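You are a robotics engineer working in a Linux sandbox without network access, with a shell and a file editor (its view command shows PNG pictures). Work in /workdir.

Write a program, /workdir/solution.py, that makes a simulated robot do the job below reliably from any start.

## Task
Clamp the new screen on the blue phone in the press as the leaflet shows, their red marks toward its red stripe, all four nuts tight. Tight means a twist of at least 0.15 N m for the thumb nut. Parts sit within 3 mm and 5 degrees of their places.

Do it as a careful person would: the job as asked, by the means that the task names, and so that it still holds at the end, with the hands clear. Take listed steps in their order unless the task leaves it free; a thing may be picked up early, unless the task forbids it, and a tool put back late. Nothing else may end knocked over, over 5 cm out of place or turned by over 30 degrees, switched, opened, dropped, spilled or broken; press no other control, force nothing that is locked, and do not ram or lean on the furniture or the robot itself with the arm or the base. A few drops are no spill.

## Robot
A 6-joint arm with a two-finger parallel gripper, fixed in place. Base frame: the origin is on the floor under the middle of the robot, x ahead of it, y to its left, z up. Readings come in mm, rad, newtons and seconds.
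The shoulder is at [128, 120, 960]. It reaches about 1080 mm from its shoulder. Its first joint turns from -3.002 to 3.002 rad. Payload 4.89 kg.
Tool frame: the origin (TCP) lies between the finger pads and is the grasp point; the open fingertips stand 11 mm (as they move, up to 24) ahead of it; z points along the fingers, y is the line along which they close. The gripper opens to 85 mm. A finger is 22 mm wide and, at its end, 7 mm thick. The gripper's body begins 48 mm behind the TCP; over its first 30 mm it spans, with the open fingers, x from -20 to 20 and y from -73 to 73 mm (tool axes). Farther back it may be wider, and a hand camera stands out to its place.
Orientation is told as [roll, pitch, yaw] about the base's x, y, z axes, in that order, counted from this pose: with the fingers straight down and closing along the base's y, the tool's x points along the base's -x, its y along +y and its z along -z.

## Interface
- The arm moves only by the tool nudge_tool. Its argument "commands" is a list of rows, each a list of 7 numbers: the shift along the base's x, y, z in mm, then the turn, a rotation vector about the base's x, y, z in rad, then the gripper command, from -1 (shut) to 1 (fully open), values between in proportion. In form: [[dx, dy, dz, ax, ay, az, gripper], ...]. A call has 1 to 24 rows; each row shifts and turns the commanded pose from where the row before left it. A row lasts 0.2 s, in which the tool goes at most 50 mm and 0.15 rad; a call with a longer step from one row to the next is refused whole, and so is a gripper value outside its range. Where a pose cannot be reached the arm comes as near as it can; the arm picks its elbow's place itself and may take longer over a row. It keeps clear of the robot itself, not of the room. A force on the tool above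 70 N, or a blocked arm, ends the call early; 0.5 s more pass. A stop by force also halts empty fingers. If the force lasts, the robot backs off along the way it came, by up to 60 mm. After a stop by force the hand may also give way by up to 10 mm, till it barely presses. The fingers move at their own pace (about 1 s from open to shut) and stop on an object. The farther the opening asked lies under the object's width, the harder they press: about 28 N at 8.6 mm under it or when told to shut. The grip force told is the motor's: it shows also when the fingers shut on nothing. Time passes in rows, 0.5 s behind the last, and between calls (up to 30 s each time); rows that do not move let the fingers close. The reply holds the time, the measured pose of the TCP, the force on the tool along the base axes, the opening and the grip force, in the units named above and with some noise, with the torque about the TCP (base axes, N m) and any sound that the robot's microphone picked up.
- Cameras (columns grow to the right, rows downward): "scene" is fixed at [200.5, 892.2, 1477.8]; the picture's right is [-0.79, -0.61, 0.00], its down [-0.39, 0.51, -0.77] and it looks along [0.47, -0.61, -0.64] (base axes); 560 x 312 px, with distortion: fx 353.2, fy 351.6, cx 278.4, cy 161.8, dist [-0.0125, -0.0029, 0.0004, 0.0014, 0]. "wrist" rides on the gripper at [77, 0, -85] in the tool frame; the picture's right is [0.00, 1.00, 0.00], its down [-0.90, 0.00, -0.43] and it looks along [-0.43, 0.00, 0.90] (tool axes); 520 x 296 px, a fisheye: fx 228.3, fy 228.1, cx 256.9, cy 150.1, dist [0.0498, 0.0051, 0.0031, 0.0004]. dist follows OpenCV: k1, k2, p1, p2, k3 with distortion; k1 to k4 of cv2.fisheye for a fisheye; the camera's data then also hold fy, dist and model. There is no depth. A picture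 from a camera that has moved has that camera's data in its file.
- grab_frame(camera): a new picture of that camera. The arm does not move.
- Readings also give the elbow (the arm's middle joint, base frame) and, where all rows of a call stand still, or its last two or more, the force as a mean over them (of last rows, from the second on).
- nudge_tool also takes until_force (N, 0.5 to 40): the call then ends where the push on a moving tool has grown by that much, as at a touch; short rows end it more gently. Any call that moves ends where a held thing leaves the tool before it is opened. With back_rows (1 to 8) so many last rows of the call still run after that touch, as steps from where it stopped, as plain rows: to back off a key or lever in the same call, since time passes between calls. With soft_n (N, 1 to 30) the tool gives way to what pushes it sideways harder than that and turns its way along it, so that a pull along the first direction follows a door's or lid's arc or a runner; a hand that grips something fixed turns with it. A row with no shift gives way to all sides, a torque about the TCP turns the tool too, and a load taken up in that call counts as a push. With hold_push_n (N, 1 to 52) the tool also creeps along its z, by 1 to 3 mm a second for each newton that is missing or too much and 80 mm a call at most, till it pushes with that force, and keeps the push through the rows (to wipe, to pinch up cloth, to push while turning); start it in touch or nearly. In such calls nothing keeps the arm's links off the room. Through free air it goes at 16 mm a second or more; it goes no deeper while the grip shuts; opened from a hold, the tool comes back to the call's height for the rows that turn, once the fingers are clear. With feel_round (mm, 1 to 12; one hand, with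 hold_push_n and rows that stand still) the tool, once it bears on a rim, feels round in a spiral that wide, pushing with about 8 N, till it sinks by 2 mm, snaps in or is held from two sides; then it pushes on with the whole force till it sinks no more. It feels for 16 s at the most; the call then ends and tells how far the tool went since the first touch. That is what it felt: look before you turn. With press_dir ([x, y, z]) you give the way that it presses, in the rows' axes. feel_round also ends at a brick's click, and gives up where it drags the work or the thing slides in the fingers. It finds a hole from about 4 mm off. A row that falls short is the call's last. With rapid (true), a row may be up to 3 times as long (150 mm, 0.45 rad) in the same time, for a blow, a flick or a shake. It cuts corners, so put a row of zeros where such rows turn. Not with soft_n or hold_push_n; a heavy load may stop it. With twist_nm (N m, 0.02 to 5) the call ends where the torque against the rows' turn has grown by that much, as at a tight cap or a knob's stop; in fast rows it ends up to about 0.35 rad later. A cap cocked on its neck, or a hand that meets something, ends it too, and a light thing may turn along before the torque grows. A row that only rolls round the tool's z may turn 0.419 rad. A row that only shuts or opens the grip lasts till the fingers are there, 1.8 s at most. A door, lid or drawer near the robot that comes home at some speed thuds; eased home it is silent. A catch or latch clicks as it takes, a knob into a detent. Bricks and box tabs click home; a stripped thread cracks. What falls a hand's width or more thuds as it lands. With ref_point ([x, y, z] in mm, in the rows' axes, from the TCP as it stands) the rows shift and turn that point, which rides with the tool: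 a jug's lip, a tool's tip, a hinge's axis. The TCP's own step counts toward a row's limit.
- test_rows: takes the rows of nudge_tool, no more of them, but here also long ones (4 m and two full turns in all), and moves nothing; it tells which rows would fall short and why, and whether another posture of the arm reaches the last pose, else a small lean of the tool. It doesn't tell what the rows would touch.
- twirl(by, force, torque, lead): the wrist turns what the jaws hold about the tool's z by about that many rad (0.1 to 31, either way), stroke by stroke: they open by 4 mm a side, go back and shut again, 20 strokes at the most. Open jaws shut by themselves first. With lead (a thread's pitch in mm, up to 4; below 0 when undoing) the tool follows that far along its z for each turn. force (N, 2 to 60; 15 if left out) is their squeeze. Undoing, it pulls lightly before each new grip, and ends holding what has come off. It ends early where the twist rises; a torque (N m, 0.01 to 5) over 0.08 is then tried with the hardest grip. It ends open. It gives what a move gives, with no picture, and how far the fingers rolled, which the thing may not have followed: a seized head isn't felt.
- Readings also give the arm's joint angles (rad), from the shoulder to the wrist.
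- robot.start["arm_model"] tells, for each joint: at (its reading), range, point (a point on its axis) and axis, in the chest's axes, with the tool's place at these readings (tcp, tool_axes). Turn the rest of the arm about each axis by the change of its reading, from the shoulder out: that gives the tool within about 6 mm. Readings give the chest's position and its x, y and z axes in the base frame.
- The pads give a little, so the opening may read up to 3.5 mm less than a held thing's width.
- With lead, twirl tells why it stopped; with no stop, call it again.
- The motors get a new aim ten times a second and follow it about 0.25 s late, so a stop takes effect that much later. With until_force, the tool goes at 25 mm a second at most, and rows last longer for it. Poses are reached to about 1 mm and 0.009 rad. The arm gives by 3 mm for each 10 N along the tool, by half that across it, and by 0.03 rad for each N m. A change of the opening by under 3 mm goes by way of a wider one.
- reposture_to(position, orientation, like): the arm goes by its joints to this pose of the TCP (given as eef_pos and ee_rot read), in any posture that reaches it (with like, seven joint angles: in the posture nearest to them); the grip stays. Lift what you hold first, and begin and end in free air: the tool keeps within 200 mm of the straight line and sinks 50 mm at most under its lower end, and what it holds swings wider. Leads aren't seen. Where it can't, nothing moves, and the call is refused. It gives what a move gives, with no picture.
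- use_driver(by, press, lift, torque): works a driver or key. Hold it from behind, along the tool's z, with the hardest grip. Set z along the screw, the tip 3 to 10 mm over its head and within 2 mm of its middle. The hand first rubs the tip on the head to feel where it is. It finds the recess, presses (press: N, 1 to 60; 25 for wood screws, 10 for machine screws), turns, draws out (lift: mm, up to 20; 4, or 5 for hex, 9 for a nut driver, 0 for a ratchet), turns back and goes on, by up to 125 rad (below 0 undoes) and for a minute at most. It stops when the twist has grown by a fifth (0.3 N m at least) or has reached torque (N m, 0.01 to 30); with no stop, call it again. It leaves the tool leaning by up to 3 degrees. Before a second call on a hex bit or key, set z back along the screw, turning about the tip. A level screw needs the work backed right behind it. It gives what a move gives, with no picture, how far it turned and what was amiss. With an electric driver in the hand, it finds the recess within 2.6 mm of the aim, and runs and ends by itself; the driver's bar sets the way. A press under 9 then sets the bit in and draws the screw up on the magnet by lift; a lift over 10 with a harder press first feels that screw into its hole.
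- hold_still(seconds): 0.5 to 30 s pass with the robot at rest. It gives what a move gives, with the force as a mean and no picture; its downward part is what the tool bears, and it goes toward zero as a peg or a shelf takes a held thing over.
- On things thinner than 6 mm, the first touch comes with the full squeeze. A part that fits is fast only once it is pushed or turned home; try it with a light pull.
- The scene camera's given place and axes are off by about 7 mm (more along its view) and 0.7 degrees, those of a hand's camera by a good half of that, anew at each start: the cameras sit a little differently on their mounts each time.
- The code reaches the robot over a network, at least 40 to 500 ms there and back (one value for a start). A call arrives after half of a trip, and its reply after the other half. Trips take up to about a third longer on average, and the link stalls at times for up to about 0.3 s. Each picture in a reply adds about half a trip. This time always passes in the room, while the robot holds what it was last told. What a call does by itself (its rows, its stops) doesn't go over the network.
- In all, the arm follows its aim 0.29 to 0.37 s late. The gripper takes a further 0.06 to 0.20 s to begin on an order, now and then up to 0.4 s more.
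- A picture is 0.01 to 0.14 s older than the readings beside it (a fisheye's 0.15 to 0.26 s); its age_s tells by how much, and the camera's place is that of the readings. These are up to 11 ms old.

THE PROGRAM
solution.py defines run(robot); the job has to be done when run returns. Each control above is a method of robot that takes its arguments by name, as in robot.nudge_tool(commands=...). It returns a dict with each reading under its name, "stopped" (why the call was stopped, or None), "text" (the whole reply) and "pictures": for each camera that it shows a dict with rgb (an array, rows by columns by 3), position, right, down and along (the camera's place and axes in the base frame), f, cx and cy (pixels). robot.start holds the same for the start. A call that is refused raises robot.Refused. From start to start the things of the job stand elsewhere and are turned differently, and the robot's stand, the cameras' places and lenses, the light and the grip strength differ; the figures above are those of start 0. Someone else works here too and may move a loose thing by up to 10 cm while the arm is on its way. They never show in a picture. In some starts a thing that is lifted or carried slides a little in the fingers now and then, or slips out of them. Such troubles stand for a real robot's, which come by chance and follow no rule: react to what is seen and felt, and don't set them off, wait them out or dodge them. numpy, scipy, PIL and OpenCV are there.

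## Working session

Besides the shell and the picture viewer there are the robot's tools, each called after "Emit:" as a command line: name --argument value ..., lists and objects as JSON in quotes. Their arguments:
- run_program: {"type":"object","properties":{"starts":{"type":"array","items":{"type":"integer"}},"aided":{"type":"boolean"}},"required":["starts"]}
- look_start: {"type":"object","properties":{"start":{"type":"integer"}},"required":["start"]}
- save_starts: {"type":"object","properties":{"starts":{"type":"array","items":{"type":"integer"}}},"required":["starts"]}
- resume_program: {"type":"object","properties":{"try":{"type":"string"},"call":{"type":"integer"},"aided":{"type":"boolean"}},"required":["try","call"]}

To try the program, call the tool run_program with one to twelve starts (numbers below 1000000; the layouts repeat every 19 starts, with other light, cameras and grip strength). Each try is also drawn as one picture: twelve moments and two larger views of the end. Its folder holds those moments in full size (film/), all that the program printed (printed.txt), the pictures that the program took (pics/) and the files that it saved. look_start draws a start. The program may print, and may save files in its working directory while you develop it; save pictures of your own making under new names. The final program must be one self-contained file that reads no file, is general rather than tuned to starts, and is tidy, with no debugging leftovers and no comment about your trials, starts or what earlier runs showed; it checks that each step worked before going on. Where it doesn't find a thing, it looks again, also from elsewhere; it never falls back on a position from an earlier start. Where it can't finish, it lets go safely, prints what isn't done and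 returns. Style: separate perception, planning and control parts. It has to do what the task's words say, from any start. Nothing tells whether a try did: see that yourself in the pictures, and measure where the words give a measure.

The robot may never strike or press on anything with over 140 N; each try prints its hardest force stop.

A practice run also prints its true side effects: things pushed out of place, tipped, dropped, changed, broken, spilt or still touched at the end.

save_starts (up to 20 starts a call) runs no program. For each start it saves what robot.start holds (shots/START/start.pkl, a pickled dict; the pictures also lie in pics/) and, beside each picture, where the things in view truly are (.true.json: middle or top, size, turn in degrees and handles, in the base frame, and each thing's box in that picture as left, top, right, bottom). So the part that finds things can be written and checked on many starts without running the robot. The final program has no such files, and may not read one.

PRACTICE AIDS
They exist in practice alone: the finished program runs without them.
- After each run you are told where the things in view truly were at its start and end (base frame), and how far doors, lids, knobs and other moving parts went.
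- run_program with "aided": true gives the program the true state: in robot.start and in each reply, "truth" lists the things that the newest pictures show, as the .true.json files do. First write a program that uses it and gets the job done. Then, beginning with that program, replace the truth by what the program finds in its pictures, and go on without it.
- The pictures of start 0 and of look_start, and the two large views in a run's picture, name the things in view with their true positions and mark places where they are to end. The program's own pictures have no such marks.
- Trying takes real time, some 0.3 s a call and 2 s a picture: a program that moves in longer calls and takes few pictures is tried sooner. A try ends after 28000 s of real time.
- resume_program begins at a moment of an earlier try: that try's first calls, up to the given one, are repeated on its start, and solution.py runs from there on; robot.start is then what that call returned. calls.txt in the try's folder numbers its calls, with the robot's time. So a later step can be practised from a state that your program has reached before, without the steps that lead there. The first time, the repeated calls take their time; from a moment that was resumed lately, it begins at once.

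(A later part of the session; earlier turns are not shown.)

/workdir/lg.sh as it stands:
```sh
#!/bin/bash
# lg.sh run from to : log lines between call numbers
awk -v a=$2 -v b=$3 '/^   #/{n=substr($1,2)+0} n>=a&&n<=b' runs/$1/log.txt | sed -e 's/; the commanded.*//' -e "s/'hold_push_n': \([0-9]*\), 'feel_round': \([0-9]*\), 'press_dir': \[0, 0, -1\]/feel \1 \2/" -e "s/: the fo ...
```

```bash
cd /workdir && cat x4.py | head -60; cat xlib.py | head -60
```

```text
def run(robot):
    a=Arm(robot)
    sv=View(robot.start['pictures']['scene'])
    p=spot_pad(sv,755)
    a.move(frame(p[0]-220,p[1]-30,max(a.pose[2,3],1000)))
    v=a.look(); q=spot_pad(v,755)
    p=crossing([place_of(sv.pose),place_of(v.pose)],[p,q]); print(p.round())
    for dy in (60,-90,-240,-390):
        a.move(frame(p[0]-170,p[1]+dy,945)); a.look()
    c=np.array([p[0]-66,p[1]-133-50,752])
    for yaw,pitch,roll in ((-90,0,0),(-90,-25,0),(0,0,25),(0,0,0),(0,0,-25),(90,-25,0),(90,0,0),(160,0,0)):
        h=frame(*c,0,r(pitch),r(roll))@frame(yaw=r(yaw))@frame(25,0,120)
        a.move(h); a.look()
np.set_printoptions(suppress=True,linewidth=170,precision=2)
def log(a,m=''):
    l=a.reading; print(m,'t',l['t'],l['eef_pos'],l['ee_rot'],'F',l.get('mean force',l['ft_force']),l['ft_torque'],'gap',l['finger_gap'],l['finger_force'],(l['stopped'] or '')[:90],{k:v for k,v in l.items() if not k.startswith('stopped') and k not in ('t','eef_pos','ee_rot','ft_force','mean force','ft_torque','finger_gap','finger_force','stopped','text','joint angles','elbow','chest position','chest axes','pictures','truth',"joints allow a turn about the tool's z of")} or '')
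def show(t): return '%s %s yaw %.2f tilt %.2f sup %.2f seen %.2f'%(t.kind.name,place_of(t.pose),np.degrees(yaw_of(t.pose)),np.degrees(tilt_of(t.pose)),t.support,t.share_seen)
r=np.radians
MOUNT0=np.array([-2.3,3.0,0.55,r(.22),r(.44),r(-.2)])
PR=frame(718.1,404.25,752)
def xpick(a,part,grasp,width,high=860):
    h=part@grasp
    a.opening=width+12
    a.move(at_height(a.aim,high)); a.move(at_height(h,high)); a.move(raised(h,15)); a.move(h,5); a.rest(); log(a,'down')
    inhand=inverse(a.pose)@part
    a.set_opening(0); a.rest(); log(a,'shut')
    a.move(raised(h,15),5); a.move(at_height(h,high)); 
    return inhand
def xsee(a,kind,inhand):
    v=a.look(); log(a,'held'); t=Thing(kind,a.pose@inhand); fit([t],[v],(2,2,1,0,.05,.03),axes=a.pose)
    n=inverse(a.pose)@t.pose
    print('  expected',show(Thing(kind,inhand)),'\n  seen',show(Thing(kind,n,t.support,t.share_seen)))
    return n
def xpick(a,part,grasp,width,high=850):
    h=part@grasp
    a.opening=width+12
    a.move(at_height(a.aim,high)); a.move(at_height(h,high)); a.move(raised(h,15)); a.settle(h); log(a,'down')
    inhand=inverse(a.pose)@part
    a.set_opening(0); log(a,'shut')
    a.move(raised(h,15),5); a.move(at_height(h,high)); 
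    return inhand
def xplace(a,kind,goal,ih,entry,width,push=12,force=3,high=850,release=True):
    h=goal@inverse(ih)
    a.move(at_height(h,high)); a.move(raised(h,entry+15)); a.settle(raised(h,entry+3)); log(a,'over %s'%place_of(h))
    a.move(raised(h,-3),2,until_force=force); log(a,'touch %.1f'%(a.pose[2,3]-h[2,3]))
    if a.pose[2,3]-h[2,3]>1.5 or not release:
        a.stay(4,hold_push_n=push,feel_round=3); a.aim=a.pose; log(a,'feel %.1f'%(a.pose[2,3]-h[2,3]))
    a.look()
    if release:
        a.set_opening(width+8); a.move(raised(a.aim,30),10); a.move(at_height(a.aim,high))
    return h
def centred(ih,p=(0,0,0)):
    ih=ih.copy(); ih[1,3]=0; return ih
```

```bash
cd /workdir && tail -30 runs/008_start0/solution.py; tail -25 runs/008_start0/printed.txt | cut -c1-260; ./lg.sh 013_start39 505 530
```

```text
        xplace(a,STOP,goal,ih,10,26)
    z=0
    for kind,part,tilt,below in ((PHONE,frame(630.6,541.6,752,r(-1.45)),0,-1.5),(SCREEN,frame(632.6,633.6,752,r(-1.45)),0,1),(PAD,frame(784.4,537.7,752,r(-1.45)),r(-8),0),(PLATE,frame(786.7,629.7,752,r(-1.45)),r(-18),0)):
        print('=====',kind.name)
        t=fingertip(58); low=t*np.cos(tilt)+11*abs(np.sin(tilt))
        grasp=frame(t*np.sin(tilt),0,low-below,0,tilt)
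        ih=centred(xpick(a,part,grasp,58))
        xsee(a,kind,ih)
        xplace(a,kind,PR@frame(z=z),ih,max(19-z,3),58)
        z+=kind.size[2]
    for part,sx in ((frame(783.85,216.5,740,r(-96.8)),1),(frame(831.3,244.55,740,r(-92.55)),-1)):
        print('===== bar')
        ih=centred(xpick(a,part,frame(0,0,fingertip(20)+2),20))
        xsee(a,BAR,ih)
        xplace(a,BAR,PR@frame(sx*30,0,23,r(-90)),ih,19,20)
    S=[(30,48),(-30,-48),(30,-48),(-30,48)]
    for y,s in zip((295.3,249.3,203.25,157.3),S):
        print('===== washer')
        ih=centred(xpick(a,frame(723.03,y,752),frame(0,0,fingertip(18)),18))
        xsee(a,WASHER,ih)
        xplace(a,WASHER,PR@frame(*s,32),ih,10,18,push=8)
    a.opening=85; a.move(frame(718,404,850)); a.look()
    for p,s in zip(((603,281),),S):
        print('===== nut')
        ih=centred(xpick(a,frame(*p,740),frame(0,0,fingertip(26)+5),26))
        xsee(a,NUT,ih)
        xplace(a,NUT,PR@frame(*s,36),ih,6,26,push=8,release=False)
        for k in range(3):
            a.reading=robot.twirl(by=20,lead=1.0,torque=0.2); log(a,'twirl'); print(a.reading['text'][:600],a.reading['joint angles']); a.aim=a.pose
            a.look()
joint angles: [0.421, 0.951, 0.0, 1.012, 1.983, 1.576, 0.998]
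elbow: [375.7, 146.7, 1207.6]
chest position: [0.1, -0.1, 960.1]
chest axes: [[1.0, 0.0, 0.0], [0.0, 1.0, 0.0], [0.0, 0.0, 1.0]]
stops so far: 1, the hardest at 70 N
fingers rolled: 11.554
strokes: 7
stopped: the twist at the wrist rose to the torque asked for [0.421, 0.951, 0.0, 1.012, 1.983, 1.576, 0.998]
twirl t 706.1 [747.8, 452.8, 816.8] [0.012, -0.011, -0.939] F [-0.05, -0.13, -0.18] [0.01, 0.02, 0.01] gap 39.7 0.0 the twist at the wrist rose to the torque asked for {'stops so far': '1, the hardest at 70 N', 'fingers rolled': 0.227, 'strokes': 2}
t: 706.1
eef_pos: [747.8, 452.8, 816.8]
ee_rot: [0.012, -0.011, -0.939]
ft_force: [-0.1, 0.4, 0.3]
mean force: [-0.05, -0.13, -0.18]
ft_torque: [0.01, 0.02, 0.01]
finger_gap: 39.7
finger_force: 0.0
joint angles: [0.421, 0.955, 0.0, 1.005, 1.972, 1.58, 1.36]
elbow: [372.4, 147.5, 1205.0]
chest position: [0.1, -0.1, 960.1]
chest axes: [[1.0, 0.0, 0.0], [0.0, 1.0, 0.0], [0.0, 0.0, 1.0]]
stops so far: 1, the hardest at 70 N
fingers rolled: 0.227
strokes: 2
stopped: the twist at the wrist rose to the torque asked for [0.421, 0.955, 0.0, 1.005, 1.972, 1.58, 1.36]
 #506 pic wrist
TRACK thumb nut [628.6 167.98 739.57] rpy [0. 0. 0.] sup 0.88 seen 1.00 moved [0.21 0.21 0. ] 0.0
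 #507 nudge1 t 922.7 [628.9, 168.1, 797.2] [ 0. -0.11 -0.17] F [-0.7, 0.6, -0.5] [0.05, 0.01, -0.03] gap 35.1 0.1 
 #508 nudge5 {'until_force': 6} t 924.5 [628.3, 167.7, 771.4] [ 0. -0.17 -0.17] F [-0.6, 0.2, -0.5] [-0.02, -0.01, 0.02] gap 35.1 0.1 
SETTLE [628.6 167.98 768.34] [0. 0. 0.]
 #509 nudge1 t 925.6 [628.3, 167.6, 769.0] [ 0. -0.11 -0.17] F [-0.2, -0.5, -0.1] [0.01, -0.01, 0.0] gap 35.1 0.1 
 #510 nudge1 t 926.6 [628.4, 167.5, 768.3] [ 0. -0.11 -0.17] F [0.2, 0.4, 0.4] [0.0, -0.01, 0.03] gap 35.1 0.0 
 #511 nudge1 t 928.8 [628.4, 167.5, 768.5] [ 0. -0.11 0.34] F [0.03, -0.11, -0.22] [-0.03, 0.02, -0.02] gap 25.7 34.4 
 #512 nudge3 t 930.2 [628.3, 167.7, 784.1] [ 0. -0.23 0.34] F [-0.3, 0.5, 0.0] [0.02, 0.01, -0.01] gap 25.7 34.2 
 #513 nudge15 t 934.2 [796.1, 404.0, 836.4] [-0.11 -0.11 0.4 ] F [-0.5, 1.0, -1.1] [-0.02, -0.01, 0.02] gap 25.7 33.9 
 #515 pic wrist
INHAND thumb nut [ 0.2 0.71 -29.09] rpy [-0. 0.92 -0. ] sup 0.98 seen 0.69 d [ 0.2 0.71 -0.32] [-0. 0.92 -0. ]
SETTLE [796.59 402.69 825.66] [-0. -0.92 0.02]
 #516 nudge2 t 936.9 [795.2, 402.9, 826.3] [-0.11 -0.92 0.29] F [0.6, 0.8, -0.6] [0.03, -0.03, 0.0] gap 25.7 33.8 
 #517 nudge1 t 938.0 [796.5, 402.8, 825.8] [ 0.11 -1.2 -0.11] F [0.6, -0.5, -0.8] [0.02, -0.02, -0.01] gap 25.7 34.0 
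 #518 nudge6 {'until_force': 3} t 939.5 [796.6, 403.0, 821.3] [ 0.11 -1.09 0. ] F [0.3, -0.1, 0.4] [0.01, -0.01, 0.0] gap 25.2 33.8 STOP stopped in row 4 FORCE
 #519 nudge4 {feel 10 3} t 944.4 [796.4, 402.9, 821.2] [ 0.29 -1.6 -0.63] F [-1.39, -0.26, 6.93] [-0.01, 0.01, 0.01] gap 25.2 33.5 STOP stopped in row 4: it sank and bears again, or is held from two sides
INSERT True thumb nut miss [0.16 0.34 4.56] [ 0.29 -0.68 -0.64]
 #520 twirl0 {'by': 31.0, 'torque': 0.07, 'lead': 1.0} t 1012.8 [797.1, 402.8, 818.2] [ 1.2 1.09 -130.81] F [-0.28, -0.01, 0.04] [-0.03, 0.03, 0.0] gap 38.5 0.0 {'fingers rolled': 17.977, 'strokes': 7}
 #521 twirl0 {'by': 31.0, 'torque': 0.07, 'lead': 1.0} t 1079.7 [797.5, 403.2, 816.3] [ 1.32 0.69 -130.58] F [0.04, -0.08, 0.04] [0.03, 0.0, 0.02] gap 38.5 0.0 {'fingers rolled': 15.708, 'strokes': 6}
 #522 twirl0 {'by': 31.0, 'torque': 0.07, 'lead': 1.0} t 1136.3 [797.7, 403.3, 815.0] [ 1.2 0. -106.4] F [0.12, -0.07, 0.06] [-0.01, -0.01, 0.01] gap 38.5 0.0 STOP the twist at the wrist rose to the torque aske
 #523 nudge1 t 1138.0 [797.7, 403.2, 815.0] [ 1.2 0. -106.4] F [0.02, 0.02, 0.02] [0.0, 0.0, 0.0] gap 35.2 0.1 
 #524 nudge4 t 1139.7 [797.6, 403.3, 834.5] [ 1.2 0. -106.4] F [0.1, 0.3, 0.6] [0.0, -0.02, 0.0] gap 35.2 0.1 
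 #525 nudge2 t 1140.9 [797.3, 403.1, 860.0] [ 1.2 0. -106.4] F [0.7, -0.3, 0.2] [0.0, 0.0, 0.0] gap 35.2 0.0 
 #527 pic wrist
VERIFY thumb nut [797.54 404.06 787.57] rpy [0. 0. 0.02] sup 0.93 seen 1.00 moved [ 0.28 0.66 -0. ] 0.0
PLAN ('thumb nut [620.4 393.81 739.57] rpy [0. 0. 0.] sup 0.87 seen 1.00', 'grasp', ([ 0. , 0. , 28.77]), ([0., 0., 0.]), 'cost 0', 'seat', ([ 30., -48., 36.]))
 #528 nudge16 t 1147.4 [620.4, 393.9, 813.0] [ 0.11 -0.29 0.11] F [-0.5, 0.3, 0.1] [0.01, 0.0, 0.02] gap 35.2 0.0 
 #530 pic wrist
TRACK thumb nut [620.67 393.84 739.57] rpy [0. 0. 0.] sup 0.90 seen 1.00 moved [0.26 0.03 0. ] 0.0
```

View /workdir/runs/008_start0/film.png

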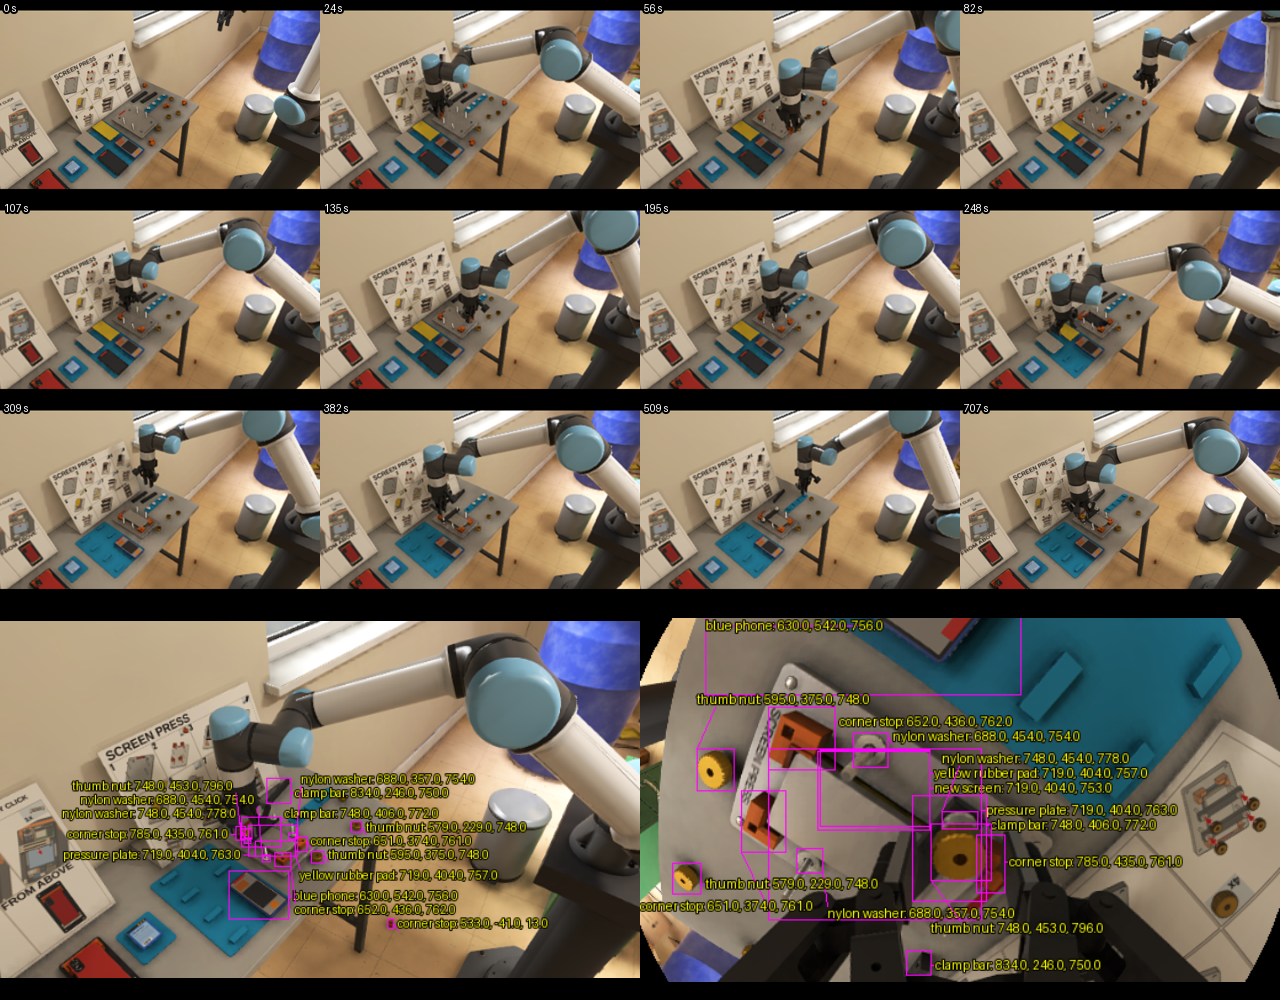

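```bash
cd /workdir && for r in 013_start39 013_start38; do ./lg.sh $r 100 520 250 | grep -A1 -B0 "INHAND\|until_force': 3\|feel \|INSERT\|VERIFY" | grep -v "^--\|nudge[0-9]* t\|PLAN" | sed -e "s/{'until_force': 3}/touch/" -e 's/ F \[/ F[/' -e 's/stopped in row//' | cut -c1-165 | head -75; echo; done | head -100
```

```text
 #100 nudge4 {feel 10 3} t 170.2 [695.3, 325.2, 778.5] [-0.69 0.4 0. ] F[0.87, -0.31, 6.92] [-0.01, 0.0, 0.0] gap 26.0 29.7 STOP  4: it sank and bears again, or is h
INSERT True corner stop miss [ 1.56 0.02 -0.81] [-0.69 0.1 -0.15]
VERIFY corner stop [701.44 325.42 751.57] rpy [ 0. 0. -1.04] sup 0.99 seen 1.00 moved [0.56 0.44 0. ] -1.1
INHAND corner stop [ 6.59 0.55 -27.42] rpy [ 0.66 -0. -89.6 ] sup 0.99 seen 0.55 d [ 0.59 0.55 -0.64] [-0. -0.66 0.4 ]
SETTLE [694.59 385.27 792.06] [-0. 0.66 -0.38]
 #120 nudge8 touch t 196.2 [695.5, 385.0, 782.2] [ 0. 0.8 -0.23] F[1.3, 1.2, -1.0] [0.01, -0.02, 0.0] gap 26.1 28.1 STOP  7 FORCE
 #121 nudge4 {feel 10 3} t 214.0 [695.2, 385.7, 778.2] [ 0.11 -0.29 0. ] F[-0.27, -0.3, 6.91] [-0.23, 0.07, 0.01] gap 26.1 28.0 {'the tool went since the first touch
INSERT True corner stop miss [-0.53 1.06 -0.75] [0.95 0.11 0.38]
VERIFY corner stop [701.18 386.45 751.57] rpy [ 0. 0. -89.85] sup 1.00 seen 1.00 moved [0.32 0.67 0. ] 0.1
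INHAND corner stop [ -5.91 0.57 -27.04] rpy [ -0.01 2.58 179.58] sup 0.97 seen 0.61 d [ 0.09 0.57 -0.27] [ 0.01 -2.58 -0.42]
SETTLE [840.79 385.29 791.31] [0.01 2.58 0.44]
 #142 nudge8 touch t 245.2 [841.3, 385.4, 778.8] [-0.11 2.52 0.23] F[1.1, -0.5, -0.6] [0.01, 0.0, -0.01] gap 25.8 34.3 STOP  8 FORCE
INSERT True corner stop miss [-0.54 -0.08 0.48] [ 0.12 0.06 -0.2 ]
VERIFY corner stop [834.25 385.81 751.57] rpy [ 0. 0. -179.5] sup 1.00 seen 1.00 moved [0.59 0. 0. ] 0.5
INHAND corner stop [ -5.68 0.23 -27.5 ] rpy [-0.78 -0.01 89.21] sup 0.99 seen 0.61 d [ 0.32 0.23 -0.73] [ 0.01 -0.78 -0.79]
SETTLE [839.74 324.86 792. ] [0.01 0.78 0.81]
 #202 nudge8 touch t 347.7 [840.3, 324.8, 780.5] [0.11 0.63 0.69] F[1.4, -0.8, -0.7] [-0.04, 0.0, 0.03] gap 25.9 34.5 STOP  8 FORCE
 #203 nudge4 {feel 10 3} t 354.1 [840.9, 324.8, 778.0] [-0.11 0.97 1.32] F[1.73, -0.21, 7.45] [0.0, 0.01, 0.02] gap 25.9 34.9 STOP  4: it sank and bears again, or is
INSERT True corner stop miss [-0.18 -1.07 -0.97] [0.2 0.12 0.51]
VERIFY corner stop [834.13 325.29 751.57] rpy [ 0. 0. 90.76] sup 1.00 seen 1.00 moved [0.45 0.28 0. ] 0.7
INHAND blue phone [ -0.59 0.64 -19.79] rpy [-0. 0.1 -0.17] sup 0.99 seen 0.97 d [-0.59 0.64 1.22] [-0. 0.1 -0.17]
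SETTLE [767.84 354.75 793.36] [-0. -0.1 0.19]
 #228 nudge13 touch t 387.6 [768.3, 354.9, 772.8] [0.11 0. 0.17] F[1.0, -0.4, 0.3] [-0.05, 0.11, 0.01] gap 58.2 28.3 STOP  13 FORCE
 #229 nudge4 {feel 10 3} t 405.1 [766.6, 354.4, 771.8] [-0.11 -0.63 -2.01] F[-0.03, 0.45, 6.41] [0.07, 0.14, 0.81] gap 58.2 28.4 {'the tool went since the first touc
INSERT True blue phone miss [-1.03 -0.38 0.44] [-0.11 -0.53 -2.2 ]
VERIFY blue phone [766.87 355.29 751.57] rpy [ 0. 0. -0.93] sup 1.00 seen 1.00 moved [-0.4 -0.1 0. ] -1.0
INHAND new screen [ 0.05 0.76 -16.36] rpy [ 0. -0.29 -0.26] sup 0.97 seen 0.88 d [ 0.05 0.76 -0.36] [ 0. -0.29 -0.26]
SETTLE [767.31 354.63 789.94] [0. 0.29 0.28]
 #249 nudge9 touch t 434.2 [767.1, 354.2, 783.8] [ 0.11 -0.11 0.23] F[0.5, -0.2, -0.6] [-0.03, -0.01, -0.01] gap 57.8 34.4 STOP  6 FORCE
 #250 nudge4 {feel 10 3} t 441.2 [768.7, 356.3, 778.8] [-0.29 0.17 0.11] F[0.03, -0.63, 7.32] [-0.04, -0.01, -0.01] gap 57.8 34.2 STOP  4: it sank and bears again, o
INSERT True new screen miss [1.43 1.59 2.86] [-0.29 -0.12 -0.16]
VERIFY new screen [768.05 356.62 759.57] rpy [ 0. 0. -0.15] sup 0.98 seen 1.00 moved [0.77 1.22 0. ] -0.2
INHAND rubber pad [ -0.29 0.95 -21.36] rpy [-0. 6.48 0.01] sup 0.99 seen 0.85 d [-0.12 0.95 -0.52] [-0. -0.52 0.01]
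SETTLE [765.15 354.44 794.82] [ 0. -6.48 0.01]
 #272 nudge8 touch t 470.2 [765.4, 354.7, 787.5] [ 0. -6.3 -0.06] F[0.4, 0.4, 0.8] [-0.02, 0.0, -0.01] gap 57.3 34.9 STOP  6 FORCE
 #273 nudge4 {feel 10 3} t 485.8 [766.3, 356.3, 782.6] [-0.17 -6.47 -0.57] F[-0.24, -0.11, 7.19] [0.02, -0.06, 0.11] gap 57.3 34.3 STOP  4: it sank and bears again, 
INSERT True rubber pad miss [ 1.16 1.77 -0.23] [-0.17 0. -0.6 ]
VERIFY rubber pad [768.66 356.9 761.57] rpy [ 0. 0. -0.24] sup 0.94 seen 1.00 moved [1.38 1.51 0. ] -0.3
>>> unverified rubber pad
INHAND pressure plate [ -2.33 0.51 -22.84] rpy [ 0. 18.73 -0.07] sup 0.91 seen 0.84 d [-1.16 0.51 0.05] [ 0. -0.27 -0.07]
SETTLE [762.15 354.88 795.95] [ -0.02 -18.73 0.09]
 #300 nudge5 touch t 520.1 [762.5, 354.9, 789.6] [ -0.4 -18.74 0.11] F[1.8, 1.3, -1.7] [0.05, -0.04, 0.01] gap 58.1 33.9 STOP  5 FORCE
INSERT True pressure plate miss [ 0.36 -0.13 0.64] [-0.36 -0.01 -0.1 ]
VERIFY pressure plate [769.22 355.51 766.57] rpy [0. 0. 0.16] sup 0.91 seen 1.00 moved [1.95 0.12 0. ] 0.1
INHAND clamp bar [ -0.13 -0.58 -23.92] rpy [ 0. -0.53 179.98] sup 0.86 seen 0.71 d [-0.13 -0.58 1.6 ] [-0. 0.53 -0.02]
SETTLE [737.85 355.48 820.49] [ -0. -0.53 -89.97]
 #327 nudge13 touch t 558.2 [738.2, 355.6, 800.2] [ 0. -0.8 -89.61] F[-0.6, 0.0, 0.2] [0.02, -0.02, -0.03] gap 19.9 27.2 STOP  13 FORCE
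 #328 nudge4 {feel 10 3} t 575.6 [737.4, 355.9, 799.2] [ 0.11 0. -88.92] F[0.6, 0.64, 6.48] [0.16, -0.11, -0.45] gap 19.9 27.1 {'the tool went since the first touch'
INSERT True clamp bar miss [0.63 0.41 0.71] [-0.11 -0.53 1.04]
VERIFY clamp bar [737.11 355.06 774.57] rpy [ 0. 0. 90.49] sup 0.72 seen 1.00 moved [-0.16 -0.32 0. ] 0.5
INHAND clamp bar [ -2.23 -0.32 -27.14] rpy [-0. 1.12 -0.17] sup 0.87 seen 0.74 d [-2.23 -0.32 0.18] [-0. 1.12 -0.17]
SETTLE [797.6 353.71 823.75] [ -0. -1.12 -89.82]
 #356 nudge13 touch t 620.3 [797.7, 354.2, 805.5] [ 0.11 -0.92 -90.13] F[-0.2, -0.5, 1.2] [0.04, 0.0, 0.05] gap 20.3 28.9 STOP  12 FORCE
 #357 nudge4 {feel 10 3} t 627.8 [797.0, 353.4, 804.1] [ 0.92 -0.8 -90.07] F[0.51, 0.05, 6.86] [0.09, 0.02, 0.03] gap 19.9 27.9 STOP  4: it sank and bears again, or 
INHAND clamp bar [ -1.97 -0.54 -27.07] rpy [-0. 1.41 -0. ] sup 0.88 seen 0.73 d [ 0.26 -0.22 0.07] [0. 0.28 0.16]
SETTLE [797.82 354.1 823.68] [ 0. -1.41 -89.98]
 #366 nudge13 touch t 640.1 [797.3, 353.9, 804.2] [ 0.11 -1.32 -90.07] F[-0.5, -0.2, 0.7] [0.08, 0.02, -0.01] gap 19.9 27.9 STOP  13 FORCE
 #367 nudge4 {feel 10 3} t 647.4 [798.2, 354.9, 803.7] [ -0.63 -1.72 -90.13] F[0.4, -0.58, 7.4] [0.03, 0.02, -0.01] gap 19.9 27.9 STOP  4: it sank and bears again, o
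INHAND clamp bar [ -2.3 -0.83 -26.72] rpy [-0. 2.29 0.1 ] sup 0.91 seen 0.72 d [-0.33 -0.29 0.36] [0. 0.88 0.1 ]
SETTLE [796.44 356.64 823.36] [ 0.01 -2.29 89.92]
 #380 nudge13 touch t 666.8 [797.4, 356.2, 820.5] [-0.17 -2.01 90.07] F[3.1, -2.1, -0.8] [0.07, -0.08, 0.03] gap 19.9 28.0 STOP  4 FORCE
 #381 nudge4 {feel 10 3} t 686.1 [797.0, 355.1, 802.6] [-1.26 -2.06 90.81] F[0.65, -0.36, 6.27] [0.04, -0.02, -0.32] gap 19.9 27.2 {'the tool went since the first to
INHAND clamp bar [ 0.71 1.09 -28.83] rpy [-0. 2.16 -0.38] sup 0.77 seen 0.71 d [ 3.01 1.93 -2.12] [ 0. -0.13 -0.48]
SETTLE [796.18 357.19 825.36] [ -0.01 -2.16 -89.6 ]
 #394 nudge13 touch t 706.1 [796.0, 357.3, 821.8] [ 0.11 -2.01 -89.5 ] F[0.4, -0.7, 0.2] [0.05, 0.01, -0.02] gap 19.9 27.2 STOP  4 FORCE
 #395 nudge4 {feel 10 3} t 712.1 [797.9, 355.4, 802.6] [ -0.11 -1.89 -90.01] F[-0.31, -0.63, 5.87] [0.02, 0.0, 0.03] gap 19.9 28.0 STOP  4: it sank and bears again, 
INSERT True clamp bar miss [-1.66 -1.66 -0.77] [ -0.1 0.27 179.59]
VERIFY clamp bar [796.97 355.98 774.57] rpy [ 0. 0. 89.84] sup 0.69 seen 1.00 moved [-0.31 0.57 -0. ] -0.2
INHAND washer [ 0.04 0.42 -22.41] rpy [-0. -0.27 -0. ] sup 0.75 seen 0.63 d [0.04 0.42 0.16] [-0. -0.27 -0. ]
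SETTLE [797.33 402.98 818.98] [0. 0.27 0.02]
 #417 nudge8 touch t 743.9 [797.2, 403.1, 808.3] [-0.29 0.23 0.17] F[0.1, -0.6, 1.8] [0.0, -0.02, 0.0] gap 17.8 29.6 STOP  8 FORCE
 #418 nudge4 {feel 10 3} t 761.3 [798.6, 404.0, 807.1] [-1.49 0.97 -2.12] F[0.07, -0.42, 7.17] [-0.28, 0.03, 0.0] gap 17.8 29.0 {'the tool went since the first touch
INSERT True washer miss [0.99 0.45 1.12] [-1.49 0.7 -2.13]
VERIFY washer [798.06 403.31 783.57] rpy [0. 0. 0.02] sup 0.76 seen 1.00 moved [ 0.8 -0.09 -0. ] 0.0
INHAND washer [ 2.76 0.67 -26.82] rpy [ 0. -6.65 -0. ] sup 0.80 seen 0.66 d [ 2.76 0.67 -4.26] [ 0. -6.65 -0. ]

INHAND corner stop [ -6.61 -0.3 -27.01] rpy [ -0.01 1.23 178.96] sup 1.00 seen 0.63 d [-0.61 -0.3 -0.24] [ 0.01 -1.23 -1.04]
SETTLE [791.24 435.4 791.99] [0.01 1.23 1.06]
 #109 nudge8 touch t 168.1 [790.9, 435.5, 784.6] [0.23 1.09 1.09] F[0.2, -3.1, 0.0] [-0.06, -0.02, 0.01] gap 26.1 16.9 STOP  6 FORCE
 #110 nudge4 {feel 10 3} t 179.3 [792.2, 434.7, 780.5] [0.8 2.92 0.8 ] F[0.04, -0.63, 7.43] [0.01, 0.01, -0.03] gap 26.1 16.5 STOP  4: it sank and bears again, or is
INHAND corner stop [ -6.54 -0.3 -28.01] rpy [ -0.03 3.03 179.53] sup 1.00 seen 0.62 d [ 0.07 -0. -1. ] [-0.01 -1.8 0.57]
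SETTLE [792.07 435.35 792.75] [-0.01 3.03 0.48]
 #117 nudge8 touch t 187.8 [791.9, 435.5, 783.0] [0. 2.98 0.8 ] F[0.9, 0.3, -0.3] [0.01, 0.01, 0.02] gap 26.1 16.5 STOP  7 FORCE
 #118 nudge4 {feel 10 3} t 194.4 [792.0, 435.9, 780.6] [-0.57 3.09 0.23] F[-0.7, -0.2, 7.52] [0.02, 0.02, 0.0] gap 26.1 16.8 STOP  4: it sank and bears again, or is 
INSERT True corner stop miss [ 0.1 -0.32 0.86] [ 0.56 -0.06 -0.23]
VERIFY corner stop [784.4 435.17 752.12] rpy [ 0. 0. -179.62] sup 1.00 seen 1.00 moved [0.34 0.2 0. ] 0.4
INHAND corner stop [ -2.43 -0.49 -26.6 ] rpy [-0.56 0. 90.05] sup 0.98 seen 0.59 d [-0.43 -0.49 0.17] [-0. -0.56 0.05]
SETTLE [786.76 374.66 791.7 ] [-0. 0.56 -0.03]
 #185 nudge8 touch t 306.3 [786.9, 374.3, 778.8] [-0.29 0.52 -0.23] F[0.8, -0.2, 1.2] [0.0, -0.04, -0.01] gap 25.9 16.8 STOP  8 FORCE
INSERT True corner stop miss [-0.48 -0.15 0.1 ] [-0.04 0.29 -0.2 ]
VERIFY corner stop [783.94 373.78 752.12] rpy [ 0. 0. 89.52] sup 1.00 seen 1.00 moved [-0.14 -0.39 0. ] -0.5
INHAND corner stop [ 6.23 -0.36 -30.71] rpy [-12.49 -0. -89.73] sup 0.97 seen 0.56 d [ 1.61 -0.36 -0.25] [-0. -0.51 0.27]
SETTLE [638.54 435.31 793.76] [ 0.06 -12.49 -0.26]
 #210 nudge8 touch t 340.6 [637.8, 436.0, 790.4] [ 0.23 -12.61 -0.11] F[-0.3, 0.4, 0.6] [0.01, 0.03, -0.05] gap 25.9 17.2 STOP  5 FORCE
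 #211 nudge4 {feel 10 3} t 343.8 [639.3, 435.5, 780.2] [ -0.11 -13.29 -0.63] F[0.15, -1.12, 6.11] [-0.02, -0.02, 0.0] gap 25.9 16.5 STOP  4: it sank and bears again,
INSERT True corner stop miss [-0. 1.16 -0.37] [ 0.8 -0.17 -0.41]
VERIFY corner stop [651.22 435.03 752.12] rpy [ 0. 0. -90.69] sup 1.00 seen 1.00 moved [-0.03 0.1 0. ] -0.7
INHAND blue phone [ 0.31 -0.21 -19.9 ] rpy [0. 0.2 0.13] sup 1.00 seen 0.96 d [ 0.31 -0.21 1.11] [0. 0.2 0.13]
SETTLE [717.29 404.76 794.02] [ 0. -0.2 -0.11]
 #238 nudge13 touch t 378.2 [716.7, 404.6, 773.6] [ 0.11 -0.4 -0.29] F[0.6, 0.1, -1.2] [-0.01, 0.03, 0.0] gap 58.0 16.5 STOP  13 FORCE
```

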